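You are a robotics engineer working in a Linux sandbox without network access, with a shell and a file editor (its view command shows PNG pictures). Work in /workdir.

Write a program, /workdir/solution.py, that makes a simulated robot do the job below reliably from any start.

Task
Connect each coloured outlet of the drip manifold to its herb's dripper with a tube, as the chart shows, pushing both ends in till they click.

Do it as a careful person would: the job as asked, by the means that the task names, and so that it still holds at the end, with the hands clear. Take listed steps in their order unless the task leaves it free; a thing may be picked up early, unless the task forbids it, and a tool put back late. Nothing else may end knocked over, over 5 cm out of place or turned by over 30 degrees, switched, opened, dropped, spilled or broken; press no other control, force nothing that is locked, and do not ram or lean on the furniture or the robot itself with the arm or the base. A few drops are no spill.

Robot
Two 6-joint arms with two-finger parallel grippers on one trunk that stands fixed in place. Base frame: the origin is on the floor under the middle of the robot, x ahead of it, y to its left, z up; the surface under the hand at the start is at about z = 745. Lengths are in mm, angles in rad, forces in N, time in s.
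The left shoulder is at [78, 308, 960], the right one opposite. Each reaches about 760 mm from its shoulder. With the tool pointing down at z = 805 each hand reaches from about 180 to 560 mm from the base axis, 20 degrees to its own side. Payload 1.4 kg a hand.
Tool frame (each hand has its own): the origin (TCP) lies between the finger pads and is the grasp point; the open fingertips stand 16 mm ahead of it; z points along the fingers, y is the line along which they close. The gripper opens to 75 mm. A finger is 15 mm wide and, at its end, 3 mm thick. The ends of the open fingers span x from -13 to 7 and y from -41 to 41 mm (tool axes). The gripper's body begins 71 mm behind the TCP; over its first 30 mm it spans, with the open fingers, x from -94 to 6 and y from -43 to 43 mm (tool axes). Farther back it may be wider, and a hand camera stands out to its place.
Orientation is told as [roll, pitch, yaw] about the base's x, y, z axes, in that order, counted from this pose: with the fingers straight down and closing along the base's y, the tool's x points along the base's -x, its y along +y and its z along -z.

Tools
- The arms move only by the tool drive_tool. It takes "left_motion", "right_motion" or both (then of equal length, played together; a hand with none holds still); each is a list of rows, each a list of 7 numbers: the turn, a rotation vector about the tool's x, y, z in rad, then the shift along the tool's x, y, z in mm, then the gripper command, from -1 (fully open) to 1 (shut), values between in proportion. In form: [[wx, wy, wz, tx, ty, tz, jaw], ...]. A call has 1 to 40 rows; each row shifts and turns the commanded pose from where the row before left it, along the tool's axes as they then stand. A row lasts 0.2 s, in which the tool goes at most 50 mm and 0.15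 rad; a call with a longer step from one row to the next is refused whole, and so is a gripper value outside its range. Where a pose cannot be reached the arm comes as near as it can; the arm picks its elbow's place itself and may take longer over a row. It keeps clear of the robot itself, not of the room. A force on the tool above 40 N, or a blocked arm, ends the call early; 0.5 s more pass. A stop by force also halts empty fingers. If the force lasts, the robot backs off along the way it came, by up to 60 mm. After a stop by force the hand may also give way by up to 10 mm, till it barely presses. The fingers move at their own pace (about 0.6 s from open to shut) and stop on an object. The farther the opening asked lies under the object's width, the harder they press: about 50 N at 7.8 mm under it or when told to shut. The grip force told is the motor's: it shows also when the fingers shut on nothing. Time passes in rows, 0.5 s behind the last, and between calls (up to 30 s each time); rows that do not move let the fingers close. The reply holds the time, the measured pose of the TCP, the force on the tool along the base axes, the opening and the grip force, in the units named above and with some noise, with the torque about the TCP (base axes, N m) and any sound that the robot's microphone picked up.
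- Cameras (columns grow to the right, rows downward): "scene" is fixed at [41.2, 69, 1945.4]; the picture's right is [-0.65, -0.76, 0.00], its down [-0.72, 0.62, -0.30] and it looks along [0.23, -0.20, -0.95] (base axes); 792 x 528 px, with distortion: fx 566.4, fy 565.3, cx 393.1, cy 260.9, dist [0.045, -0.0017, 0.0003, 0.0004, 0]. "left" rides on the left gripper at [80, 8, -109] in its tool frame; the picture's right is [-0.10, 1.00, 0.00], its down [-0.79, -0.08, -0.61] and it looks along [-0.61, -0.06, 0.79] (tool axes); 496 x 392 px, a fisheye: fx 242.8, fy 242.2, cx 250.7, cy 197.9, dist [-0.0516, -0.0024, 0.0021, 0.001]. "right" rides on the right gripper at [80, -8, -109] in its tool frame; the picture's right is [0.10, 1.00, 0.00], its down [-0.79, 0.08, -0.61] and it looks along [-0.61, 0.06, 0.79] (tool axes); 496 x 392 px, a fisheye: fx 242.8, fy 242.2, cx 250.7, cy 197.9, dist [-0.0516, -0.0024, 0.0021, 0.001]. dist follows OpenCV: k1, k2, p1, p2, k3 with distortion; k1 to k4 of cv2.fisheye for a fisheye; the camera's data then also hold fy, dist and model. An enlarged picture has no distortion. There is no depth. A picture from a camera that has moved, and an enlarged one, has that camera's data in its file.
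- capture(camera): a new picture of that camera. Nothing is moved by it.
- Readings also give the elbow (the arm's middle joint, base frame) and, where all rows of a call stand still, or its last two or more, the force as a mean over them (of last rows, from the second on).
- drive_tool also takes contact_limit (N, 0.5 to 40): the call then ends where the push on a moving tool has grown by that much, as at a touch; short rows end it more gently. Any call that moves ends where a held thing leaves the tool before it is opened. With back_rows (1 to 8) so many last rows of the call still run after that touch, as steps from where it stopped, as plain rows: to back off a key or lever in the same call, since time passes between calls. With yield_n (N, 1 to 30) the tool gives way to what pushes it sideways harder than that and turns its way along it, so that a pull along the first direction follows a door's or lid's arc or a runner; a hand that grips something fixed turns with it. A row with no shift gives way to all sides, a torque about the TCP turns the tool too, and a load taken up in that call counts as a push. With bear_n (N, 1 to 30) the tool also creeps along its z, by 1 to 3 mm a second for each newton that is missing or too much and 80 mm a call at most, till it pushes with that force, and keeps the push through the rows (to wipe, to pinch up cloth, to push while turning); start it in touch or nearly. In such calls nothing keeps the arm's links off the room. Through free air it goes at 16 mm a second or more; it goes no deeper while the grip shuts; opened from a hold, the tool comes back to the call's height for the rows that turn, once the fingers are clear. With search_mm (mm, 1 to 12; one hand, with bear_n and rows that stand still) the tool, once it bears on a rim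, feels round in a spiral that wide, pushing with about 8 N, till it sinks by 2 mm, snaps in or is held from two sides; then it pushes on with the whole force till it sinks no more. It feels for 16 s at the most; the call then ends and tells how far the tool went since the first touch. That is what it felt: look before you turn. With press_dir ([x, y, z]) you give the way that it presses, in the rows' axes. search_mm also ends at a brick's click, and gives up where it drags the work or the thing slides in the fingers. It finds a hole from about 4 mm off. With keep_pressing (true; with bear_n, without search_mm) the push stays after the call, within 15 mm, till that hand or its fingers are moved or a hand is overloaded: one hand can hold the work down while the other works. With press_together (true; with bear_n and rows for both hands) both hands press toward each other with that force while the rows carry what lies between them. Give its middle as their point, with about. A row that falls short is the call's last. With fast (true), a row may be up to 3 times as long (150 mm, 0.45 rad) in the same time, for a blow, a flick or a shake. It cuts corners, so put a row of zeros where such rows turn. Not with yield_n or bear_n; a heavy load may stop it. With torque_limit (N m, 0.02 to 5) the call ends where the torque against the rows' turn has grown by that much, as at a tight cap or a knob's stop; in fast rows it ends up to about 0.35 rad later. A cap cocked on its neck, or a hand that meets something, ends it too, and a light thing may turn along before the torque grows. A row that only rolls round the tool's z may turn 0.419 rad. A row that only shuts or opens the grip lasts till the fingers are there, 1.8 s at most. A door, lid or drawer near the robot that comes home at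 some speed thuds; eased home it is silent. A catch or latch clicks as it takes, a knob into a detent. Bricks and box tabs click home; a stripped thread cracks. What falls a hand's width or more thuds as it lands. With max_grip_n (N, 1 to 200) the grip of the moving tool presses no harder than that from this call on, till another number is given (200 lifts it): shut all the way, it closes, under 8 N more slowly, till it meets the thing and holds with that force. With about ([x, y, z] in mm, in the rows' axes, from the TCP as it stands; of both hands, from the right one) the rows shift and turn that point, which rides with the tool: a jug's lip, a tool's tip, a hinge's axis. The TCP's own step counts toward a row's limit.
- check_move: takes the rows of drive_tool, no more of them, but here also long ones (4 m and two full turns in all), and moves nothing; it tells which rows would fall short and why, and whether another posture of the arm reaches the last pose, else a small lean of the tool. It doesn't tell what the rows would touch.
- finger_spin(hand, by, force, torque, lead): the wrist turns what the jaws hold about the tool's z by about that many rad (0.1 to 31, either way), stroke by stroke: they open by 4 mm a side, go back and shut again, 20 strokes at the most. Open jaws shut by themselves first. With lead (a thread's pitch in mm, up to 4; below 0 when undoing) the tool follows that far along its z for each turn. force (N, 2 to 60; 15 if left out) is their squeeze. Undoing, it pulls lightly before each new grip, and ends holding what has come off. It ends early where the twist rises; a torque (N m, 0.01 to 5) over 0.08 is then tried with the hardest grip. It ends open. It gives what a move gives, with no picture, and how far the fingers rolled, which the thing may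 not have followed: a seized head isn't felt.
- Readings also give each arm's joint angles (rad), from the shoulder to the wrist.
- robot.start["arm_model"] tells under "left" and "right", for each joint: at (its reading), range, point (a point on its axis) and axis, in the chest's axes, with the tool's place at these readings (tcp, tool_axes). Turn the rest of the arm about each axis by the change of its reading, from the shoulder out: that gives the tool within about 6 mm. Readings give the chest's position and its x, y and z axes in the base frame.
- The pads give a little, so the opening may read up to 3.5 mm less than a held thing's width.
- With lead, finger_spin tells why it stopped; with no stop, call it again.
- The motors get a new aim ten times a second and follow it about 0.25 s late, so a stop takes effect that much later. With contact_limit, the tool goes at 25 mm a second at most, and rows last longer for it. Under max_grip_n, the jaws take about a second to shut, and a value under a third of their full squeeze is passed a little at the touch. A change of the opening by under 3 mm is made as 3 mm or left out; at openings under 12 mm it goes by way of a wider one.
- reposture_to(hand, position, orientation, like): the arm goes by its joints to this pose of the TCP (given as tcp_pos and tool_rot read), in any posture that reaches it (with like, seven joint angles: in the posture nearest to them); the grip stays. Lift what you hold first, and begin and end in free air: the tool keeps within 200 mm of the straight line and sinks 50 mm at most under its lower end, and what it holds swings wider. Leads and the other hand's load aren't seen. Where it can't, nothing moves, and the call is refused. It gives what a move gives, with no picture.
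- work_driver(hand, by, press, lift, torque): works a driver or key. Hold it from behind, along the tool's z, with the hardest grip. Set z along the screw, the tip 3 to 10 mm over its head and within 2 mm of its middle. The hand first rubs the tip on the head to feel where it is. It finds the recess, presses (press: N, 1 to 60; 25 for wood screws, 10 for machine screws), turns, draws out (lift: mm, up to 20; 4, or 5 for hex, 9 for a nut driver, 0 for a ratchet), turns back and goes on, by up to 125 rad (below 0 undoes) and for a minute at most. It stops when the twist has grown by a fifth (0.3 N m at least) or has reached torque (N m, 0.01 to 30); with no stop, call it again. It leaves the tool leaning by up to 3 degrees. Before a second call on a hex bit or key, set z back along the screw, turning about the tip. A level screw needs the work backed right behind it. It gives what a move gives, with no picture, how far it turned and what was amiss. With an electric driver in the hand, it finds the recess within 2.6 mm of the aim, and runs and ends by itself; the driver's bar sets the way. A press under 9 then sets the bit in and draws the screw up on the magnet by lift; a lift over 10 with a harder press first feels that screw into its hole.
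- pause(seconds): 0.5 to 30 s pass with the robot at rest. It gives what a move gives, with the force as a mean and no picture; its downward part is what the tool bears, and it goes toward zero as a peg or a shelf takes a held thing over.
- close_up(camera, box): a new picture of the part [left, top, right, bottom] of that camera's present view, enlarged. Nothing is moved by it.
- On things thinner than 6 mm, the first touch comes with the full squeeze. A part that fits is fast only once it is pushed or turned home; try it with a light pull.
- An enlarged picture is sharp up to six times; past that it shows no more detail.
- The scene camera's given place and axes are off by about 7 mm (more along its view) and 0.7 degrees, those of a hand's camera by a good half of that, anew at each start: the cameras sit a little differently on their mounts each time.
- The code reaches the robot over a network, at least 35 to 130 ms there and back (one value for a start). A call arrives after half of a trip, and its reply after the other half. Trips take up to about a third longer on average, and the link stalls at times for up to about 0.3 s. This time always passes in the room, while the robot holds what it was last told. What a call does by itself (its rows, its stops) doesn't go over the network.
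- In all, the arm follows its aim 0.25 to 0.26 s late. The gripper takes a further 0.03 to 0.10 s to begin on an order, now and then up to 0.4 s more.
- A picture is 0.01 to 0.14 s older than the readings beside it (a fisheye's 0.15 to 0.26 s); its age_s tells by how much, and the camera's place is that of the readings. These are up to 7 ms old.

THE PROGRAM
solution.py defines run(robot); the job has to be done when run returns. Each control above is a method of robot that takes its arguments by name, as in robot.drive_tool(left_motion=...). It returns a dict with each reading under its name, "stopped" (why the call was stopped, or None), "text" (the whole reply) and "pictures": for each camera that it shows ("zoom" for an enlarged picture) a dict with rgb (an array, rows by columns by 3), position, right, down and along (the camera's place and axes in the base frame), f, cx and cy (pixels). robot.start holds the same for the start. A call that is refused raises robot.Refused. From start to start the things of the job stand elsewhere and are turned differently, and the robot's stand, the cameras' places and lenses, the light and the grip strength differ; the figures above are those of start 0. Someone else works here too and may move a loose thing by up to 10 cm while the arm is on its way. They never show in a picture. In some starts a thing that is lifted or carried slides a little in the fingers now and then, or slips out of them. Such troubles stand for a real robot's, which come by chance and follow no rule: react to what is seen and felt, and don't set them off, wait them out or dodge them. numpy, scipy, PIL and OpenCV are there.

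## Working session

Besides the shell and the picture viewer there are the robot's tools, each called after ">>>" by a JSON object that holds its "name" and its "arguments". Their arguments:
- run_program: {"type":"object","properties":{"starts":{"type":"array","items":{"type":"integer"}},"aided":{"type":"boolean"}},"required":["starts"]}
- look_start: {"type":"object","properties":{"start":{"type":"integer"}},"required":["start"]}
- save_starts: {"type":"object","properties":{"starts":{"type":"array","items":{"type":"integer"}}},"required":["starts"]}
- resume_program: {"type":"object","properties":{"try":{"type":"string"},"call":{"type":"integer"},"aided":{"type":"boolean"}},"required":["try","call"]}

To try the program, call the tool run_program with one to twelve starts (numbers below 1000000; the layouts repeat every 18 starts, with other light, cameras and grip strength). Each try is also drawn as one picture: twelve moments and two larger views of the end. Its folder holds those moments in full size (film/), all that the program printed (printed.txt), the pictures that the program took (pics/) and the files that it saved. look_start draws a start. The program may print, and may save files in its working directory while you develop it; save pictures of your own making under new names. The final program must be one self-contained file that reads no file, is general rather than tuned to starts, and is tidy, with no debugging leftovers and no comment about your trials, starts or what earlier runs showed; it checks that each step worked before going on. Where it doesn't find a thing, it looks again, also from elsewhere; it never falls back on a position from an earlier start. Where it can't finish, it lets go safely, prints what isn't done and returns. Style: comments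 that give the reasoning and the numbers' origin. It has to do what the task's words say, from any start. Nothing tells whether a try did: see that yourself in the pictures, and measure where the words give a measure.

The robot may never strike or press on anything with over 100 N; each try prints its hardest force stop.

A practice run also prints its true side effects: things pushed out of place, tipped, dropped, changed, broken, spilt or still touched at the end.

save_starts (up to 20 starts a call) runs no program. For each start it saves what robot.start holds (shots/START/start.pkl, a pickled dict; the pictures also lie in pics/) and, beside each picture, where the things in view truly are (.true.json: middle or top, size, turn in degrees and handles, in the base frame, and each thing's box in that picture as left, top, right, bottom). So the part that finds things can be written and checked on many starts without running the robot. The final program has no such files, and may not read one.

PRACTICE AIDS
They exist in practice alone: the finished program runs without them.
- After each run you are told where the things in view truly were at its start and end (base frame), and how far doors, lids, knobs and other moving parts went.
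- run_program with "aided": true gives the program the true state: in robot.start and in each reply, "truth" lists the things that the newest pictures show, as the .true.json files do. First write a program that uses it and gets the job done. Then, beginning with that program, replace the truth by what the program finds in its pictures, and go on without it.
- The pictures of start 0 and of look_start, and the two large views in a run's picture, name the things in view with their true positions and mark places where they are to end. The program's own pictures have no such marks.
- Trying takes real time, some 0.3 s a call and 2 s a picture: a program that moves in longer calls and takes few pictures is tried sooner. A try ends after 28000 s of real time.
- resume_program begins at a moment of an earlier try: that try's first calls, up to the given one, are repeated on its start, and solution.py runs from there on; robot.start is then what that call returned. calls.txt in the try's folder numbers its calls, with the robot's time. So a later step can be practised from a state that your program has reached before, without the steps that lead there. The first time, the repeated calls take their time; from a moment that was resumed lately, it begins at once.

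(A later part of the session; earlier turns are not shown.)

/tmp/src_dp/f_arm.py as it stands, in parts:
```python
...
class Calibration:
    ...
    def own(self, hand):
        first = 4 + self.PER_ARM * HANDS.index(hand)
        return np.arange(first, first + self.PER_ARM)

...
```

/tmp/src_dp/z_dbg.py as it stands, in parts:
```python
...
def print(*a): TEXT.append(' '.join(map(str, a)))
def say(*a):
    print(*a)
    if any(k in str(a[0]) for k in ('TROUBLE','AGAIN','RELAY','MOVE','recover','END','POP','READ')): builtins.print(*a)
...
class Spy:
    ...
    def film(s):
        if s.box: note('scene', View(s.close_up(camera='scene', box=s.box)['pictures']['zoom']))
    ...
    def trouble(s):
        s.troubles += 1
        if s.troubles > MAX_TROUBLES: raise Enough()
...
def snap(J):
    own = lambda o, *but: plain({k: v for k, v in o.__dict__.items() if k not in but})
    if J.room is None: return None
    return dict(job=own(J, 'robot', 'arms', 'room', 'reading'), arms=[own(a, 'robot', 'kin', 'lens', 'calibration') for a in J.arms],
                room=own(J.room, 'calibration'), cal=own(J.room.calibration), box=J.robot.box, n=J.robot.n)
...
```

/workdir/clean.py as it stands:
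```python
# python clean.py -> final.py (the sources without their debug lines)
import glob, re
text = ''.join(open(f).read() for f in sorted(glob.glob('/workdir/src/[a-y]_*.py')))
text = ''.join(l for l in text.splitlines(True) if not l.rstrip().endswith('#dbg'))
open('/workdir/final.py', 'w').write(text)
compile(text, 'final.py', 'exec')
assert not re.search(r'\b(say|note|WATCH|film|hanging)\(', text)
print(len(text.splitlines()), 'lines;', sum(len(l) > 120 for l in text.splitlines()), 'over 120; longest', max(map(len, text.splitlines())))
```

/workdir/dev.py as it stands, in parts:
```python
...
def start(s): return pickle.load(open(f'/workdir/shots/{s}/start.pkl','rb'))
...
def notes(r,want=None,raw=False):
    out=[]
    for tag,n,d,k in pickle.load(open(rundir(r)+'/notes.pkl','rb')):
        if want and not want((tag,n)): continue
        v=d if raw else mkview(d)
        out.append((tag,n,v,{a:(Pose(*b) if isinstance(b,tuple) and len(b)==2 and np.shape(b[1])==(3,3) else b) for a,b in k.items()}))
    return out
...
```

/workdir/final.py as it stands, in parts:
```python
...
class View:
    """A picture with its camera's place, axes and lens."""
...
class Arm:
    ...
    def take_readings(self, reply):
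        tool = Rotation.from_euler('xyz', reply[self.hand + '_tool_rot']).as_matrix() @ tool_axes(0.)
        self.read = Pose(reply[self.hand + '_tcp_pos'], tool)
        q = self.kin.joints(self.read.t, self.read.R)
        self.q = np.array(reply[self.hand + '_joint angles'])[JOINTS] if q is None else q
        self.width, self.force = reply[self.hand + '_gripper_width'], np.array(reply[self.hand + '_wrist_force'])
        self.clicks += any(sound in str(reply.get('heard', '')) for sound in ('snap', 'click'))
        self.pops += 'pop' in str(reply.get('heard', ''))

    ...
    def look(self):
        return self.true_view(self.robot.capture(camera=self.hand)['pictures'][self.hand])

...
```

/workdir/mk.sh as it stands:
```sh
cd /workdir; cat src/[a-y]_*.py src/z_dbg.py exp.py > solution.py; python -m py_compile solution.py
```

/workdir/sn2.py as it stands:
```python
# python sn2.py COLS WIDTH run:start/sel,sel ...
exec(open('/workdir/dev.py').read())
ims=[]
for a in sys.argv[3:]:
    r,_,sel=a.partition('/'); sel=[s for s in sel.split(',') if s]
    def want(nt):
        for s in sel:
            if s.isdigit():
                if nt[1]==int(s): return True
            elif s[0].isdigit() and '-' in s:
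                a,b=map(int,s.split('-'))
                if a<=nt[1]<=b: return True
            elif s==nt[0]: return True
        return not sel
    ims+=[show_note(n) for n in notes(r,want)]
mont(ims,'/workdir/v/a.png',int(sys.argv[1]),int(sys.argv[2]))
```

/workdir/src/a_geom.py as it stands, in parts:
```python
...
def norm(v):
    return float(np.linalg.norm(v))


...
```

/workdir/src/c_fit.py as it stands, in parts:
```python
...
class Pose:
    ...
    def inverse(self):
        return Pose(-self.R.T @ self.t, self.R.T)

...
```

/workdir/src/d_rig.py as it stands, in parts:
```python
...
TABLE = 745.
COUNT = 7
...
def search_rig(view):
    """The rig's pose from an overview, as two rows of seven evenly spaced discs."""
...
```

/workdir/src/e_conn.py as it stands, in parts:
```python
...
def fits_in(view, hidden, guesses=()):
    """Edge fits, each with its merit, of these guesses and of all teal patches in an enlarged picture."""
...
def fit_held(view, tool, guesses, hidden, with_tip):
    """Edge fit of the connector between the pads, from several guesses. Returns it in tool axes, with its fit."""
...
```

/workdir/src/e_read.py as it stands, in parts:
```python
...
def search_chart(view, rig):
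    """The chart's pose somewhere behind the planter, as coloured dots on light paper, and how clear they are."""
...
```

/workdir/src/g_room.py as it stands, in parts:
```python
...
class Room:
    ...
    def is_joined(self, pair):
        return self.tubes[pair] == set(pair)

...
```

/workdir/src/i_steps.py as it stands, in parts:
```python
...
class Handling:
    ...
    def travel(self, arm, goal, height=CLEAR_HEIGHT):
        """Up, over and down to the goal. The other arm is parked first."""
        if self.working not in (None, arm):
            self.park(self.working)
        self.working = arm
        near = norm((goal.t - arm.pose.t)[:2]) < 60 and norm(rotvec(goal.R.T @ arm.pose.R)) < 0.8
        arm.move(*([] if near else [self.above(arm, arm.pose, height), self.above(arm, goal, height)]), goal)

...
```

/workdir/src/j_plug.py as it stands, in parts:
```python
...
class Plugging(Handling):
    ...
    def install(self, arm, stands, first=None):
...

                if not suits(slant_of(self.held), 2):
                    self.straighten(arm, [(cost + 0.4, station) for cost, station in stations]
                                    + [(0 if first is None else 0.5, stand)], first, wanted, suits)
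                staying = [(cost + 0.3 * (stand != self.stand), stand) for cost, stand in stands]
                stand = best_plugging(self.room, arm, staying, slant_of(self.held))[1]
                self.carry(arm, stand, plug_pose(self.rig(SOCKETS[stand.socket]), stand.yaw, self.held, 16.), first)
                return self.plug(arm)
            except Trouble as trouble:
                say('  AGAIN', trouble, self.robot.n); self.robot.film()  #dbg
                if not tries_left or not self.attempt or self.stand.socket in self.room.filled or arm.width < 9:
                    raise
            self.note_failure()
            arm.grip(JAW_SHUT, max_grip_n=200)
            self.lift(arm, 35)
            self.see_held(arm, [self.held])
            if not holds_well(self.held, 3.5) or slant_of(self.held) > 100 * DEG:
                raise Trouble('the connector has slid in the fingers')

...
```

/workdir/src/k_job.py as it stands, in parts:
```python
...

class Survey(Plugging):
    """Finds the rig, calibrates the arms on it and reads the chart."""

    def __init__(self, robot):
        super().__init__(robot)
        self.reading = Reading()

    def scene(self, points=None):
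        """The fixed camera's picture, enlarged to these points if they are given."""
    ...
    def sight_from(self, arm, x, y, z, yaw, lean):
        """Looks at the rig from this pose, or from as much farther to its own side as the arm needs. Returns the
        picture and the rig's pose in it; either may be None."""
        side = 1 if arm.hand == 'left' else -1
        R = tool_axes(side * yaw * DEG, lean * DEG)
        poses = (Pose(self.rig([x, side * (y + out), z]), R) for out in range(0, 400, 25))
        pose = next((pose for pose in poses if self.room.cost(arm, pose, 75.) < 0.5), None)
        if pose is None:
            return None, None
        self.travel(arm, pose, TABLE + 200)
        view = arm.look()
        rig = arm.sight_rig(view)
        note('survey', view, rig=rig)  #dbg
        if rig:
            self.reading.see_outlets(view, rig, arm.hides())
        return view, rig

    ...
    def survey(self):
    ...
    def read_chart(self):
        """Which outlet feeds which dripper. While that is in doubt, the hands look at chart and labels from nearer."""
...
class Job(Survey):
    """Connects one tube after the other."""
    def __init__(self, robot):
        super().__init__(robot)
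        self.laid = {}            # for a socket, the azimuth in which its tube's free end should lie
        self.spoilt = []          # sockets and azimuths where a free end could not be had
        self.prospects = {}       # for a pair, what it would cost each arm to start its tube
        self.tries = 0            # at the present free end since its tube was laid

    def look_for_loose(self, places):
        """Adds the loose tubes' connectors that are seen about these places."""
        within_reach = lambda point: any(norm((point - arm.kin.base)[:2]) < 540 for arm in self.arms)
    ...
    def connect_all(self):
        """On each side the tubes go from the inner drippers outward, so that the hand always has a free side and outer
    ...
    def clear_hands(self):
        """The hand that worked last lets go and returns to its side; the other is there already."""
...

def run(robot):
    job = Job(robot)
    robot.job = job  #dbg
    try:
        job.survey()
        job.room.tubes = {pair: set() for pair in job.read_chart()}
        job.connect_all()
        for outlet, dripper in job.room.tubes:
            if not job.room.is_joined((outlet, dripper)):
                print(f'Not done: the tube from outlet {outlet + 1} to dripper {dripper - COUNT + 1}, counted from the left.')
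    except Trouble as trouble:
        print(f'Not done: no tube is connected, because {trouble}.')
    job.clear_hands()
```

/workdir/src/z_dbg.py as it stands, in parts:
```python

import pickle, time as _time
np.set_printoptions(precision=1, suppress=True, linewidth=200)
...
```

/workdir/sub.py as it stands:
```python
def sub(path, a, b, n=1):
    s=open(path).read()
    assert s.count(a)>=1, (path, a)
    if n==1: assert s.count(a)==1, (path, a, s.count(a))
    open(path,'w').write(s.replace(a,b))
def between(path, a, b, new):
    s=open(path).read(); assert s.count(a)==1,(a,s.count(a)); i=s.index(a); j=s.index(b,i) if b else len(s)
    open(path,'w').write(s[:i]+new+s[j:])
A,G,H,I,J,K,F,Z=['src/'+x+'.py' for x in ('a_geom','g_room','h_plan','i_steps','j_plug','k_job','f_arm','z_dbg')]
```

```bash
cd /workdir; cat > ed2.py <<'E'
from sub import *
sub(F,'''        self.width, self.force = reply[self.hand + '_gripper_width'], np.array(reply[self.hand + '_wrist_force'])
''','''        self.width = reply[self.hand + '_gripper_width']
        self.force = np.array(reply[self.hand + '_wrist_force'])  #dbg
''')
sub(K,'''        self.travel(arm, pose, TABLE + 200)
        view = arm.look()
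''','''        try:
            self.travel(arm, pose, TABLE + 200)
        except Trouble:
            return None, None
        view = arm.look()
''')
sub(K,'''        self.tries = 0            # at the present free end since its tube was laid
''','''        self.tries = 0            # at the present free end since its tube was laid
        # Besides a step that fails, a picture that shows nothing usable may make the arithmetic on it fail.
        self.faults = (Trouble, robot.Refused, ValueError, LookupError, cv2.error)
''')
sub(K,'''            except Trouble as trouble:
                say('  recover:', trouble, self.robot.n)  #dbg
''','''            except self.faults:
                say('  recover:', traceback.format_exc()[-200:], self.robot.n)  #dbg
''')
sub(K,'''            except Trouble as trouble:
                say('TROUBLE', trouble, self.robot.n); self.robot.film(); self.robot.trouble()  #dbg
''','''            except self.faults as fault:
                print(f'Setback with {describe(self.pair)}: {fault}')
                say('TROUBLE', fault if isinstance(fault, Trouble) else traceback.format_exc(), self.robot.n); self.robot.film(); self.robot.trouble()  #dbg
''')
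sub(K,'''class Survey(Plugging):''','''def describe(pair):
    return f'the tube from outlet {pair[0] + 1} to dripper {pair[1] - COUNT + 1} (counted from the left)'


class Survey(Plugging):''')
between(K,'''def run(robot):''',None,'''def run(robot):
    job = Job(robot)
    robot.job = job  #dbg
    try:
        job.survey()
        job.room.tubes = {pair: set() for pair in job.read_chart()}
    except job.faults as fault:
        print(f'Not done: no tube is connected, because {fault}.')
    else:
        job.connect_all()
        for pair in job.room.tubes:
            print('Done:' if job.room.is_joined(pair) else 'Not done:', describe(pair))
    job.clear_hands()
''')
sub(Z,'import pickle, time as _time','import pickle, traceback, time as _time')
E
python ed2.py && python clean.py && python lint.py; sh mk.sh; cat t13.py | head -30; OMP_NUM_THREADS=1 timeout 500 python t13.py 2654301 11 | tail -12
python - <<'E'
exec(open('/workdir/dev.py').read())
# equivalence of the rewrapped vision code with the old one
import subprocess
old={}
for f in sorted(glob.glob('/workdir/old/src_043/[a-y]_*.py')): exec(compile(open(f).read(),f,'exec'),old)
st=start(3); v=View(st['pictures']['scene']); vo=old['View'](st['pictures']['scene'])
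r=search_rig(v); ro=old['search_rig'](vo); print(r.t-ro.t, search_chart(v,r)[1]-old['search_chart'](vo,ro)[1])
for t,n,vv,k in notes('43:107',lambda x:x[0] in('zoom','both') and x[1]<70):
    if t=='zoom':
        a=fits_in(vv,None); b=old['fits_in'](vv,None); print(n,len(a),max([abs(x[1]-y[1]) for x,y in zip(a,b)],default=0))
    else:
        g=[k['tool'].inverse()@k['conn']]; a=fit_held(vv,k['tool'],g,None,True); b=old['fit_held'](vv,k['tool'],[old['Pose'](g[0].t,g[0].R)],None,True); print(n,a[1]-b[1],norm(a[0].t-b[0].t))
E
```

```text
2665 lines; 0 over 120; longest 120
unused def run
exec(open('/workdir/dev.py').read())
from multiprocessing import Pool
class R: pass
RIG=[(284,-194),(284,-154),(338,-2),(328,-200),(328,-196),(268,-190),(379,48),(280,-248),(328,2),(282,-128),(326,0),(230,-104),(330,4),(329,98),(230,-172),(334,-10),(282,-142),(274,-154)]
M=[1,0,4,2,3,6,5]
ORDER=list(map(int,sys.argv[1]))
def one(s):
    r=R(); r.start=start(s); arms=[Arm(r,h) for h in HANDS]; cal=Calibration(Pose([*RIG[s],745])); room=Room(cal); room.tubes={(o,7+d):set() for o,d in enumerate(M)}; t=time.time()
    for a in arms: a.calibration=cal
    out=f'{s} {RIG[s]}'; tot=[]
    d=lambda a:f'{wrap(a)/DEG:.0f}'
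    for o in ORDER:
        pair=(o,7+M[o]); firsts=list(pair)+[k for k in room.free_sockets() if k in (7,8,12,13) and k not in pair]
        ST={f:starting_stands(room,f,landing_costs(room,arms,pair,f)) for f in firsts}
        PV={a:best_pivoting(room,a,loose_stations(room,a),76*DEG,PUSH_SLANT) for a in arms}
        P={(a,f):best_plugging(room,a,with_laying_reach(room,a,ST[f])) for a in arms for f in firsts}
        a,f=min(P,key=lambda k:P[k][0]+PV[k[0]][0]); (c,st,sl),(cp,sp,lean)=P[a,f],PV[a]; tot.append(c+cp)
        if st is None or sp is None: out+=f'\n   {o}: none'
        else:
            r2=room.with_tube(pair,f); L=st.azimuth+0.35*wrap(st.yaw-st.azimuth); e=landing(room,f,L); on=onward_costs(room,arms,pair,f)
            a2=min(arms,key=lambda a:min(best_grasp(r2,a,e)[0],7)+on[a][0]); sec=on[a2][1]; c2,s2,sl2=best_plugging(r2,a2,tethered_stands(r2,f,sec)); c3,s3,_=best_pivoting(r2,a2,tethered_stations(r2,f),GRASP_SLANT,PUSH_SLANT)
            out+=f'\n   {o}: {c+cp:.1f} {a.hand[0]} piv {sp.socket} [{cp:.1f}] plug {f} y{d(st.yaw)} a{d(st.azimuth)} s{d(sl)} [{best_plugging(room,a,[(0,st)])[0]:.1f}] -> {a2.hand[0]} g{best_grasp(r2,a2,e)[0]:.1f}'
            if s2 and s3: out+=f' piv {s3.socket} [{c3:.1f}] plug {sec} y{d(s2.yaw)} s{d(sl2)} [{c2:.1f}]'
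            if f not in pair:
                c4,a4,s4,sl4=best_shift(room,arms,pair,sec,f); out+=f' SHIFT {a4.hand[0]} y{d(s4.yaw)} s{d(sl4)} [{c4:.1f}]'
            out+='  | '+' '.join(f'{a.hand[0]}:'+','.join(f'{f}={min(P[a,f][0]+PV[a][0],99):.0f}' for f in firsts if P[a,f][0]<16) for a in arms)
        room=room.with_tube(pair,*pair)
    return out+f'  t={time.time()-t:.0f}' if os.environ.get('V') else f'{s} '+' '.join(f'{x:4.1f}' for x in tot)+f' = {sum(tot):.1f}'
with Pool(2) as P:
    for o in P.map(one,list(map(int,sys.argv[2:])),1): print(o)
11  3.3  5.8  6.5  8.8  9.5  2.4  8.8 = 45.1
[0. 0. 0.] 0.0
32 27 5.551115123125783e-17
33 3 5.551115123125783e-17
34 3 0.0
38 36 1.1102230246251565e-16
39 3 1.1102230246251565e-16
56 0.0 0.0
67 0.0 0.0
```

>>> {"name": "run_program", "arguments": {"starts": [108,109,110,111]}}

```text
start 108: the program crashed; ended at 6 s after 3 calls; force stops 0; side effects: none; picture: runs/047_start108/film.png
truly, at the start (base frame, mm): drip tube middle [465.0, 140.0, 749.0]; tube connector middle [311.0, 96.0, 752.0], turned -74.0 degrees; tube connector middle [619.0, 182.0, 752.0], turned -75.0 degrees; drip tube middle [449.0, -487.0, 749.0]; tube connector middle [289.0, -492.0, 752.0], turned -88.0 degrees; tube connector middle [609.0, -481.0, 752.0], turned -88.0 degrees; drip tube middle [371.0, 148.0, 749.0]; tube connector middle [212.0, 133.0, 752.0], turned -85.0 degrees; tube connector middle [528.0, 179.0, 752.0], turned -77.0 degrees; drip tube middle [449.0, -537.0, 749.0]; tube connector middle [290.0, -554.0, 752.0], turned -84.0 degrees; tube connector middle [609.0, -520.0, 752.0], turned -84.0 degrees; drip tube middle [478.0, 215.0, 749.0]; tube connector middle [318.0, 202.0, 752.0],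 turned -85.0 degrees; tube connector middle [637.0, 227.0, 752.0], turned -85.0 degrees; drip tube middle [446.0, -629.0, 749.0]
truly, at the end (base frame, mm): drip tube middle [465.0, 140.0, 749.0]; tube connector middle [311.0, 96.0, 752.0], turned -74.0 degrees; tube connector middle [619.0, 182.0, 752.0], turned -75.0 degrees; drip tube middle [449.0, -487.0, 749.0]; tube connector middle [289.0, -492.0, 752.0], turned -88.0 degrees; tube connector middle [609.0, -481.0, 752.0], turned -88.0 degrees; drip tube middle [371.0, 148.0, 749.0]; tube connector middle [212.0, 133.0, 752.0], turned -85.0 degrees; tube connector middle [528.0, 179.0, 752.0], turned -77.0 degrees; drip tube middle [449.0, -537.0, 749.0]; tube connector middle [290.0, -554.0, 752.0], turned -84.0 degrees; tube connector middle [609.0, -520.0, 752.0], turned -84.0 degrees; drip tube middle [478.0, 215.0, 749.0]; tube connector middle [318.0, 202.0, 752.0], turned -85.0 degrees; tube connector middle [637.0, 227.0, 752.0], turned -85.0 degrees; drip tube middle [446.0, -629.0, 749.0]
END 0 cpu 2
Traceback (most recent call last):
  File "solution.py", line 2789, in run
    try: _run(robot); robot.film()
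         ~~~~^^^^^^^
  File "solution.py", line 2698, in run
    job.survey()
    ~~~~~~~~~~^^
  File "solution.py", line 2366, in survey
    self.see_chart(view, rig, self.scene)
    ~~~~~~~~~~~~~~^^^^^^^^^^^^^^^^^^^^^^^
  File "solution.py", line 2353, in see_chart
    view = enlarged(chart(np.vstack([DOTS, DOTS + NAME_TO * CHART_RIGHT])))
  File "solution.py", line 2299, in scene
    view = View(self.robot.capture(camera='scene')['pictures']['scene'])
                ~~~~~~~~~~~~~~~~~~^^^^^^^^^^^^^^^^
  File "solution.py", line 2723, in f
    if s.job is not None: SNAPS[s.n] = pickle.dumps(snap(s.job))
                                       ~~~~~~~~~~~~^^^^^^^^^^^^^
_pickle.PicklingError: Can't pickle <class '<run_path>.Trouble'>: import of module '<run_path>' failed

start 109: the program crashed; ended at 6 s after 3 calls; force stops 0; side effects: none; picture: runs/047_start109/film.png
truly, at the start (base frame, mm): drip tube middle [375.0, 151.0, 749.0]; tube connector middle [215.0, 137.0, 752.0], turned -85.0 degrees; tube connector middle [534.0, 164.0, 752.0], turned -85.0 degrees; drip tube middle [395.0, -442.0, 749.0]; tube connector middle [235.0, -429.0, 752.0], turned -95.0 degrees; tube connector middle [554.0, -455.0, 752.0], turned -95.0 degrees; drip tube middle [466.0, 226.0, 749.0]; tube connector middle [306.0, 235.0, 752.0], turned -94.0 degrees; tube connector middle [626.0, 227.0, 752.0], turned -88.0 degrees; drip tube middle [434.0, -500.0, 749.0]; tube connector middle [274.0, -504.0, 752.0], turned -89.0 degrees; tube connector middle [594.0, -496.0, 752.0], turned -89.0 degrees; drip tube middle [369.0, 237.0, 754.0]; tube connector middle [213.0, 202.0, 752.0], turned 101.0 degrees; tube connector middle [523.0, 281.0, 752.0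], turned 106.0 degrees; drip tube middle [416.0, -567.0, 749.0]
truly, at the end (base frame, mm): drip tube middle [375.0, 151.0, 749.0]; tube connector middle [215.0, 137.0, 752.0], turned -85.0 degrees; tube connector middle [534.0, 164.0, 752.0], turned -85.0 degrees; drip tube middle [395.0, -442.0, 749.0]; tube connector middle [235.0, -429.0, 752.0], turned -95.0 degrees; tube connector middle [554.0, -455.0, 752.0], turned -95.0 degrees; drip tube middle [466.0, 226.0, 749.0]; tube connector middle [306.0, 235.0, 752.0], turned -94.0 degrees; tube connector middle [626.0, 227.0, 752.0], turned -88.0 degrees; drip tube middle [434.0, -500.0, 749.0]; tube connector middle [274.0, -504.0, 752.0], turned -89.0 degrees; tube connector middle [594.0, -496.0, 752.0], turned -89.0 degrees; drip tube middle [369.0, 237.0, 754.0]; tube connector middle [213.0, 202.0, 752.0], turned 101.0 degrees; tube connector middle [523.0, 281.0, 752.0], turned 106.0 degrees; drip tube middle [416.0, -567.0, 749.0]
END 0 cpu 2
Traceback (most recent call last):
  File "solution.py", line 2789, in run
    try: _run(robot); robot.film()
         ~~~~^^^^^^^
  File "solution.py", line 2698, in run
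    job.survey()
    ~~~~~~~~~~^^
  File "solution.py", line 2366, in survey
    self.see_chart(view, rig, self.scene)
    ~~~~~~~~~~~~~~^^^^^^^^^^^^^^^^^^^^^^^
  File "solution.py", line 2353, in see_chart
    view = enlarged(chart(np.vstack([DOTS, DOTS + NAME_TO * CHART_RIGHT])))
  File "solution.py", line 2299, in scene
    view = View(self.robot.capture(camera='scene')['pictures']['scene'])
                ~~~~~~~~~~~~~~~~~~^^^^^^^^^^^^^^^^
  File "solution.py", line 2723, in f
    if s.job is not None: SNAPS[s.n] = pickle.dumps(snap(s.job))
                                       ~~~~~~~~~~~~^^^^^^^^^^^^^
_pickle.PicklingError: Can't pickle <class '<run_path>.Trouble'>: import of module '<run_path>' failed

start 110: the program crashed; ended at 8 s after 3 calls; force stops 0; side effects: none; picture: runs/047_start110/film.png
truly, at the start (base frame, mm): drip tube middle [507.0, 332.0, 749.0]; tube connector middle [347.0, 324.0, 752.0], turned -87.0 degrees; tube connector middle [666.0, 340.0, 752.0], turned -87.0 degrees; drip tube middle [506.0, -320.0, 749.0]; tube connector middle [348.0, -294.0, 752.0], turned -99.0 degrees; tube connector middle [664.0, -346.0, 752.0], turned -99.0 degrees; drip tube middle [422.0, 289.0, 749.0]; tube connector middle [262.0, 300.0, 752.0], turned -94.0 degrees; tube connector middle [582.0, 278.0, 752.0], turned -94.0 degrees; drip tube middle [431.0, -286.0, 749.0]; tube connector middle [272.0, -272.0, 752.0], turned -95.0 degrees; tube connector middle [591.0, -299.0, 752.0], turned -95.0 degrees; drip tube middle [433.0, 386.0, 749.0]; tube connector middle [273.0, 392.0, 752.0], turned -93.0 degrees; tube connector middle [593.0, 378.0, 752.0], turned -93.0 degrees; drip tube middle [470.0, -396.0, 749.0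]
truly, at the end (base frame, mm): drip tube middle [507.0, 332.0, 749.0]; tube connector middle [347.0, 324.0, 752.0], turned -87.0 degrees; tube connector middle [666.0, 340.0, 752.0], turned -87.0 degrees; drip tube middle [506.0, -320.0, 749.0]; tube connector middle [348.0, -294.0, 752.0], turned -99.0 degrees; tube connector middle [664.0, -346.0, 752.0], turned -99.0 degrees; drip tube middle [422.0, 289.0, 749.0]; tube connector middle [262.0, 300.0, 752.0], turned -94.0 degrees; tube connector middle [582.0, 278.0, 752.0], turned -94.0 degrees; drip tube middle [431.0, -286.0, 749.0]; tube connector middle [272.0, -272.0, 752.0], turned -95.0 degrees; tube connector middle [591.0, -299.0, 752.0], turned -95.0 degrees; drip tube middle [433.0, 386.0, 749.0]; tube connector middle [273.0, 392.0, 752.0], turned -93.0 degrees; tube connector middle [593.0, 378.0, 752.0], turned -93.0 degrees; drip tube middle [470.0, -396.0, 749.0]
END 0 cpu 2
Traceback (most recent call last):
  File "solution.py", line 2789, in run
    try: _run(robot); robot.film()
         ~~~~^^^^^^^
  File "solution.py", line 2698, in run
    job.survey()
    ~~~~~~~~~~^^
  File "solution.py", line 2366, in survey
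    self.see_chart(view, rig, self.scene)
    ~~~~~~~~~~~~~~^^^^^^^^^^^^^^^^^^^^^^^
  File "solution.py", line 2353, in see_chart
    view = enlarged(chart(np.vstack([DOTS, DOTS + NAME_TO * CHART_RIGHT])))
  File "solution.py", line 2299, in scene
    view = View(self.robot.capture(camera='scene')['pictures']['scene'])
                ~~~~~~~~~~~~~~~~~~^^^^^^^^^^^^^^^^
  File "solution.py", line 2723, in f
    if s.job is not None: SNAPS[s.n] = pickle.dumps(snap(s.job))
                                       ~~~~~~~~~~~~^^^^^^^^^^^^^
_pickle.PicklingError: Can't pickle <class '<run_path>.Trouble'>: import of module '<run_path>' failed

start 111: the program crashed; ended at 7 s after 3 calls; force stops 0; side effects: none; picture: runs/047_start111/film.png
truly, at the start (base frame, mm): drip tube middle [464.0, 119.0, 749.0]; tube connector middle [304.0, 117.0, 752.0], turned -89.0 degrees; tube connector middle [624.0, 120.0, 752.0], turned -89.0 degrees; drip tube middle [438.0, -507.0, 751.0]; tube connector middle [278.0, -500.0, 752.0], turned -92.0 degrees; tube connector middle [597.0, -499.0, 752.0], turned -86.0 degrees; drip tube middle [458.0, 157.0, 749.0]; tube connector middle [298.0, 158.0, 752.0], turned -90.0 degrees; tube connector middle [618.0, 157.0, 752.0], turned -90.0 degrees; drip tube middle [509.0, -544.0, 749.0]; tube connector middle [353.0, -578.0, 752.0], turned -78.0 degrees; tube connector middle [666.0, -511.0, 752.0], turned -78.0 degrees; drip tube middle [418.0, 202.0, 749.0]; tube connector middle [258.0, 196.0, 752.0], turned -88.0 degrees; tube connector middle [578.0, 207.0, 752.0], turned -88.0 degrees; drip tube middle [429.0, -624.0, 749.0]
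truly, at the end (base frame, mm): drip tube middle [464.0, 119.0, 749.0]; tube connector middle [304.0, 117.0, 752.0], turned -89.0 degrees; tube connector middle [624.0, 120.0, 752.0], turned -89.0 degrees; drip tube middle [438.0, -507.0, 751.0]; tube connector middle [278.0, -500.0, 752.0], turned -92.0 degrees; tube connector middle [597.0, -499.0, 752.0], turned -86.0 degrees; drip tube middle [458.0, 157.0, 749.0]; tube connector middle [298.0, 158.0, 752.0], turned -90.0 degrees; tube connector middle [618.0, 157.0, 752.0], turned -90.0 degrees; drip tube middle [509.0, -544.0, 749.0]; tube connector middle [353.0, -578.0, 752.0], turned -78.0 degrees; tube connector middle [666.0, -511.0, 752.0], turned -78.0 degrees; drip tube middle [418.0, 202.0, 749.0]; tube connector middle [258.0, 196.0, 752.0], turned -88.0 degrees; tube connector middle [578.0, 207.0, 752.0], turned -88.0 degrees; drip tube middle [429.0, -624.0, 749.0]
END 0 cpu 2
Traceback (most recent call last):
  File "solution.py", line 2789, in run
    try: _run(robot); robot.film()
         ~~~~^^^^^^^
  File "solution.py", line 2698, in run
    job.survey()
    ~~~~~~~~~~^^
  File "solution.py", line 2366, in survey
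    self.see_chart(view, rig, self.scene)
    ~~~~~~~~~~~~~~^^^^^^^^^^^^^^^^^^^^^^^
  File "solution.py", line 2353, in see_chart
    view = enlarged(chart(np.vstack([DOTS, DOTS + NAME_TO * CHART_RIGHT])))
  File "solution.py", line 2299, in scene
    view = View(self.robot.capture(camera='scene')['pictures']['scene'])
                ~~~~~~~~~~~~~~~~~~^^^^^^^^^^^^^^^^
  File "solution.py", line 2723, in f
    if s.job is not None: SNAPS[s.n] = pickle.dumps(snap(s.job))
                                       ~~~~~~~~~~~~^^^^^^^^^^^^^
_pickle.PicklingError: Can't pickle <class '<run_path>.Trouble'>: import of module '<run_path>' failed
```

```bash
cd /workdir; python - <<'E'
from sub import *
sub(Z,"own(J, 'robot', 'arms', 'room', 'reading')","own(J, 'robot', 'arms', 'room', 'reading', 'faults')")
E
sh mk.sh
```

```text
(no output)
```

>>> {"name": "run_program", "arguments": {"starts": [108,109,110,111]}}

```text
start 108: the program ran to its end; ended at 1496 s after 1066 calls; force stops 0; side effects: none; picture: runs/048_start108/film.png
truly, at the start (base frame, mm): drip tube middle [465.0, 140.0, 749.0]; tube connector middle [311.0, 96.0, 752.0], turned -74.0 degrees; tube connector middle [619.0, 182.0, 752.0], turned -75.0 degrees; drip tube middle [449.0, -487.0, 749.0]; tube connector middle [289.0, -492.0, 752.0], turned -88.0 degrees; tube connector middle [609.0, -481.0, 752.0], turned -88.0 degrees; drip tube middle [371.0, 148.0, 749.0]; tube connector middle [212.0, 133.0, 752.0], turned -85.0 degrees; tube connector middle [528.0, 179.0, 752.0], turned -77.0 degrees; drip tube middle [449.0, -537.0, 749.0]; tube connector middle [290.0, -554.0, 752.0], turned -84.0 degrees; tube connector middle [609.0, -520.0, 752.0], turned -84.0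 degrees; drip tube middle [478.0, 215.0, 749.0]; tube connector middle [318.0, 202.0, 752.0], turned -85.0 degrees; tube connector middle [637.0, 227.0, 752.0], turned -85.0 degrees; drip tube middle [446.0, -629.0, 749.0]
truly, at the end (base frame, mm): drip tube middle [340.0, -14.0, 896.0]; tube connector middle [386.0, -52.0, 855.0], turned -17.0 degrees; tube connector middle [280.0, -32.0, 807.0], turned 106.0 degrees; drip tube middle [313.0, -390.0, 891.0]; tube connector middle [385.0, -422.0, 855.0], turned 136.0 degrees; tube connector middle [280.0, -312.0, 807.0], turned 40.0 degrees; drip tube middle [321.0, -6.0, 892.0]; tube connector middle [385.0, 22.0, 855.0], turned 20.0 degrees; tube connector middle [280.0, -88.0, 807.0], turned 127.0 degrees; drip tube middle [330.0, -188.0, 863.0]; tube connector middle [280.0, -145.0, 807.0], turned 10.0 degrees; tube connector middle [385.0, -274.0, 855.0], turned 22.0 degrees; drip tube middle [327.0, -246.0, 859.0]; tube connector middle [280.0, -256.0, 807.0], turned 162.0 degrees; tube connector middle [385.0, -200.0, 855.0], turned -13.0 degrees; drip tube middle [325.0, -373.0, 911.0]
READ [0 1 2 3 4 5 6] [1 0 4 2 3 6 5] [-0.13, 0.41, 0.71, 0.52]
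TROUBLE a pose is out of reach 980
END 14 cpu 94

start 109: the program ran to its end; ended at 1419 s after 1001 calls; force stops 0; side effects: none; picture: runs/048_start109/film.png
truly, at the start (base frame, mm): drip tube middle [375.0, 151.0, 749.0]; tube connector middle [215.0, 137.0, 752.0], turned -85.0 degrees; tube connector middle [534.0, 164.0, 752.0], turned -85.0 degrees; drip tube middle [395.0, -442.0, 749.0]; tube connector middle [235.0, -429.0, 752.0], turned -95.0 degrees; tube connector middle [554.0, -455.0, 752.0], turned -95.0 degrees; drip tube middle [466.0, 226.0, 749.0]; tube connector middle [306.0, 235.0, 752.0], turned -94.0 degrees; tube connector middle [626.0, 227.0, 752.0], turned -88.0 degrees; drip tube middle [434.0, -500.0, 749.0]; tube connector middle [274.0, -504.0, 752.0], turned -89.0 degrees; tube connector middle [594.0, -496.0, 752.0], turned -89.0 degrees; drip tube middle [369.0, 237.0, 754.0]; tube connector middle [213.0, 202.0, 752.0], turned 101.0 degrees; tube connector middle [523.0, 281.0, 752.0], turned 106.0 degrees; drip tube middle [416.0, -567.0, 749.0]
truly, at the end (base frame, mm): drip tube middle [345.0, 0.0, 898.0]; tube connector middle [385.0, 72.0, 855.0], turned 18.0 degrees; tube connector middle [280.0, -38.0, 807.0], turned 51.0 degrees; drip tube middle [319.0, -336.0, 895.0]; tube connector middle [385.0, -372.0, 855.0], turned 174.0 degrees; tube connector middle [280.0, -262.0, 807.0], turned 58.0 degrees; drip tube middle [336.0, -184.0, 904.0]; tube connector middle [280.0, -206.0, 807.0], turned 21.0 degrees; tube connector middle [385.0, -150.0, 855.0], turned 115.0 degrees; drip tube middle [312.0, -141.0, 844.0]; tube connector middle [280.0, -94.0, 808.0], turned 24.0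 degrees; tube connector middle [384.0, -223.0, 856.0], turned 49.0 degrees; drip tube middle [316.0, -127.0, 854.0]; tube connector middle [280.0, -150.0, 807.0], turned 1.0 degrees; tube connector middle [385.0, -76.0, 855.0], turned 106.0 degrees; drip tube middle [335.0, -317.0, 891.0]
READ [0 1 2 3 4 5 6] [1 0 4 2 3 6 5] [-0.14, 0.48, 0.77, 0.51]
  AGAIN the connector has moved in the fingers 171
END 14 cpu 91

start 110: the program ran to its end; ended at 1391 s after 998 calls; force stops 0; side effects: none; picture: runs/048_start110/film.png
truly, at the start (base frame, mm): drip tube middle [507.0, 332.0, 749.0]; tube connector middle [347.0, 324.0, 752.0], turned -87.0 degrees; tube connector middle [666.0, 340.0, 752.0], turned -87.0 degrees; drip tube middle [506.0, -320.0, 749.0]; tube connector middle [348.0, -294.0, 752.0], turned -99.0 degrees; tube connector middle [664.0, -346.0, 752.0], turned -99.0 degrees; drip tube middle [422.0, 289.0, 749.0]; tube connector middle [262.0, 300.0, 752.0], turned -94.0 degrees; tube connector middle [582.0, 278.0, 752.0], turned -94.0 degrees; drip tube middle [431.0, -286.0, 749.0]; tube connector middle [272.0, -272.0, 752.0], turned -95.0 degrees; tube connector middle [591.0, -299.0, 752.0], turned -95.0 degrees; drip tube middle [433.0, 386.0, 749.0]; tube connector middle [273.0, 392.0, 752.0], turned -93.0 degrees; tube connector middle [593.0, 378.0, 752.0], turned -93.0 degrees; drip tube middle [470.0, -396.0, 749.0]
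truly, at the end (base frame, mm): drip tube middle [387.0, 6.0, 879.0]; tube connector middle [330.0, -56.0, 807.0], turned 131.0 degrees; tube connector middle [435.0, 0.0, 855.0], turned 107.0 degrees; drip tube middle [365.0, -194.0, 889.0]; tube connector middle [435.0, -222.0, 855.0], turned -174.0 degrees; tube connector middle [330.0, -112.0, 807.0], turned 29.0 degrees; drip tube middle [367.0, 182.0, 901.0]; tube connector middle [435.0, 222.0, 855.0], turned 8.0 degrees; tube connector middle [330.0, 112.0, 807.0], turned 127.0 degrees; drip tube middle [379.0, -155.0, 913.0]; tube connector middle [330.0, -168.0, 807.0], turned -141.0 degrees; tube connector middle [435.0, -148.0, 855.0], turned -163.0 degrees; drip tube middle [374.0, 51.0, 888.0]; tube connector middle [329.0, -1.0, 807.0], turned 132.0 degrees; tube connector middle [435.0, 74.0, 855.0], turned 91.0 degrees; drip tube middle [371.0, 15.0, 849.0]
READ [0 1 2 3 4 5 6] [1 0 4 2 3 6 5] [-0.06, 0.39, 0.75, 0.56]
  AGAIN the connector has moved in the fingers 897
END 14 cpu 87

start 111: the program ran to its end; ended at 2538 s after 1689 calls; force stops 2, the hardest at 40 N; side effects: none; picture: runs/048_start111/film.png
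truly, at the start (base frame, mm): drip tube middle [464.0, 119.0, 749.0]; tube connector middle [304.0, 117.0, 752.0], turned -89.0 degrees; tube connector middle [624.0, 120.0, 752.0], turned -89.0 degrees; drip tube middle [438.0, -507.0, 751.0]; tube connector middle [278.0, -500.0, 752.0], turned -92.0 degrees; tube connector middle [597.0, -499.0, 752.0], turned -86.0 degrees; drip tube middle [458.0, 157.0, 749.0]; tube connector middle [298.0, 158.0, 752.0], turned -90.0 degrees; tube connector middle [618.0, 157.0, 752.0], turned -90.0 degrees; drip tube middle [509.0, -544.0, 749.0]; tube connector middle [353.0, -578.0, 752.0], turned -78.0 degrees; tube connector middle [666.0, -511.0, 752.0], turned -78.0 degrees; drip tube middle [418.0, 202.0, 749.0]; tube connector middle [258.0, 196.0, 752.0], turned -88.0 degrees; tube connector middle [578.0, 207.0, 752.0], turned -88.0 degrees; drip tube middle [429.0, -624.0, 749.0]
truly, at the end (base frame, mm): drip tube middle [375.0, -186.0, 857.0]; tube connector middle [330.0, -201.0, 807.0], turned 123.0 degrees; tube connector middle [435.0, -126.0, 855.0], turned 138.0 degrees; drip tube middle [354.0, -390.0, 875.0]; tube connector middle [435.0, -422.0, 855.0], turned 54.0 degrees; tube connector middle [330.0, -312.0, 807.0], turned 24.0 degrees; drip tube middle [367.0, -12.0, 897.0]; tube connector middle [435.0, 22.0, 856.0], turned 12.0 degrees; tube connector middle [330.0, -88.0, 807.0], turned 120.0 degrees; drip tube middle [382.0, -260.0, 862.0]; tube connector middle [330.0, -256.0, 807.0], turned 138.0 degrees; tube connector middle [435.0, -200.0, 855.0], turned -179.0 degrees; drip tube middle [396.0, -196.0, 868.0]; tube connector middle [329.0, -144.0, 807.0], turned 44.0 degrees; tube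 connector middle [435.0, -275.0, 855.0], turned 76.0 degrees; drip tube middle [405.0, -391.0, 876.0]
READ [0 1 2 3 4 5 6] [1 0 4 2 3 6 5] [-0.07, 0.47, 0.85, 0.57]
  AGAIN the connector is not in the hand 176
TROUBLE the connector is not in the hand 177
TROUBLE this connector belongs to another tube 201
RELAY right 232
TROUBLE a pose is out of reach 327
RELAY right 354
RELAY right 422
MOVE right 491
MOVE right 513
TROUBLE the fingers get no good hold 598
TROUBLE stopped in row 5 (right hand): the force on the tool passed its limit at 40 N (the readings are from after the stop); the commanded pose is now the measured one 609
TROUBLE the connector is not where it was seen 765
  AGAIN the connector does not click 838
TROUBLE the connector has slid in the fingers 842
  AGAIN the connector does not click 950
TROUBLE the connector has slid in the fingers 954
TROUBLE the hand does not get down to the connector 1329
  AGAIN stopped in row 1 (left hand): the force on the tool passed its limit at 40 N (the readings are from after the stop); the commanded pose is now the measured one 1675
TROUBLE stopped in row 1 (left hand): the force on the tool passed its limit at 40 N (the readings are from after the stop); the commanded pose is now the measured one 1676
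END 14 cpu 236
```

```bash
cd /workdir; for s in 108 109 110 111; do echo == $s; grep -n "TUBE\|E2\|plugged\|AGAIN\|TROUBLE\|MOVE\|RELAY\|REGRASP\|put down\|recover\|SHIFT\|POP\|Done\|done" runs/048_start$s/dbg.txt | cut -c1-130 | grep -v Done: | awk '{printf "%s\n",$0}' | head -$([ $s = 111 ] && echo 140 || echo 0); done; grep -c . runs/048_start1*/dbg.txt
```

```text
== 108
== 109
== 110
== 111
4:TUBE (2, 11) right [7.6 2.1] [-82.7 397.6   6.4] 40 81.2
40:  plugged 13 n=93 t=172.6
42: E2 right 102 landed 225 err -8 tilt 37 askew 0 cost 1.7
75:  plugged 11 n=149 t=248.0
76:SHIFT right 13 cost 0.1 yaw 81 az 91 slant 29 151
85:  AGAIN the connector is not in the hand 176
87:TROUBLE the connector is not in the hand 177
88:  put down at [ -58.7 -232.7    7.8] 45 180
91: E2 right 199 landed 270 err 12 tilt 34 askew -8 cost 0.5
95:TROUBLE this connector belongs to another tube 201
100: E2 left 232 landed 162 err 1 tilt 29 askew 128 cost inf
101:RELAY right 232
126:  plugged 13 n=268 t=426.8
130: E2 right 293 landed 237 err 86 tilt 45 askew 55 cost 5.6
141:  REGRASP 0.0 312
147:  REGRASP 0.0 325
150:TROUBLE a pose is out of reach 327
156: E2 left 354 landed 268 err 3 tilt 71 askew 1 cost inf
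157:RELAY right 354
182:  plugged 13 n=390 t=592.9
187: E2 left 422 landed 103 err -92 tilt 53 askew -56 cost inf
188:RELAY right 422
209:  plugged 12 n=453 t=686.6
217: E2 left 491 landed 67 err -4 tilt 71 askew 176 cost inf
218:MOVE right 491
225:  put down at [  61.9 -371.9    7.5] 80 500
227: E2 left 513 landed 221 err 33 tilt 93 askew -7 cost inf
228:MOVE right 513
235:  put down at [  61.9 -371.9    7.5] 80 522
238: E2 right 539 landed 212 err -1 tilt 51 askew -22 cost 2.4
272:  plugged 2 n=589 t=875.4
273:SHIFT right 12 cost 0.8 yaw 88 az 118 slant 29 591
276:TROUBLE the fingers get no good hold 598
277:SHIFT right 12 cost 2.3 yaw 88 az 118 slant 29 602
281:TROUBLE stopped in row 5 (right hand): the force on the tool passed its limit at 40 N (the readings are from after the stop); 
282:SHIFT right 12 cost 3.7 yaw 98 az 118 slant 29 613
302:  plugged 11 n=645 t=948.2
303:TUBE (6, 12) right [inf 2.8] [ -62.6 -471.5    6.3] 647 951.5
340:  plugged 12 n=704 t=1044.0
342: E2 right 713 landed 240 err 12 tilt 59 askew -4 cost 0.7
376:  plugged 6 n=761 t=1120.6
377:TUBE (5, 13) right [inf 3.3] [  15.1 -380.1    6.4] 763 1123.6
381:TROUBLE the connector is not where it was seen 765
383:TUBE (5, 13) right [inf 3.3] [ -61.8 -307.3    6.5] 780 1153.4
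421:  AGAIN the connector does not click 838
424:TROUBLE the connector has slid in the fingers 842
425:  put down at [ -50.  -370.     6.5] 0 845
429:TUBE (5, 13) right [inf 4.7] [ -30.9 -382.7    6.3] 891 1359.0
469:  AGAIN the connector does not click 950
472:TROUBLE the connector has slid in the fingers 954
473:  put down at [ -50.  -370.     6.3] 0 957
476:TUBE (5, 13) right [inf 5.6] [ -35.4 -384.9    6.3] 975 1503.9
525:  plugged 13 n=1043 t=1611.4
527: E2 right 1050 landed 237 err -6 tilt 77 askew 21 cost 1.8
560:  plugged 5 n=1097 t=1681.4
561:TUBE (4, 10) right [8.5 4.5] [  24.5 -310.8    6.4] 1099 1684.6
596:  plugged 8 n=1150 t=1765.9
598: E2 right 1159 landed 237 err -7 tilt 51 askew -4 cost 4.5
637:  plugged 10 n=1215 t=1851.5
638:SHIFT right 8 cost 1.3 yaw -59 az -89 slant 29 1217
662:  plugged 4 n=1251 t=1907.8
663:TUBE (3, 9) right [8.5 6.6] [-37.1 318.2   6.6] 1253 1910.9
699:  plugged 7 n=1304 t=1991.6
701: E2 right 1312 landed 233 err -7 tilt 52 askew 5 cost 6.2
713:TROUBLE the hand does not get down to the connector 1329
715: E2 right 1339 landed 246 err 0 tilt 62 askew 4 cost 8.1
758:  plugged 9 n=1403 t=2129.5
759:SHIFT right 7 cost 3.4 yaw -39 az -89 slant 29 1405
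783:  plugged 3 n=1437 t=2184.4
784:TUBE (0, 8) left [1.6 0.5] [-13.4 432.    6.6] 1439 2187.2
792:  REGRASP 12.6 1449
827:  plugged 0 n=1501 t=2273.8
829: E2 left 1507 landed 264 err 7 tilt 66 askew 4 cost 1.1
861:  plugged 8 n=1555 t=2343.1
862:TUBE (1, 7) right [9.2 3.6] [-43.2 358.9   6.6] 1557 2346.4
900:  plugged 7 n=1616 t=2433.5
902: E2 left 1622 landed 237 err -11 tilt 46 askew -2 cost 2.2
938:  plugged 1 n=1674 t=2514.1
940:  AGAIN stopped in row 1 (left hand): the force on the tool passed its limit at 40 N (the readings are from after the stop); t
942:TROUBLE stopped in row 1 (left hand): the force on the tool passed its limit at 40 N (the readings are from after the stop); t
runs/048_start108/dbg.txt:726
runs/048_start109/dbg.txt:669
runs/048_start110/dbg.txt:677
runs/048_start111/dbg.txt:964
```

```bash
cd /workdir; python sn2.py 4 480 48:108/inspect 48:109/inspect 48:110/inspect 48:111/inspect
```

```text
(no output)
```

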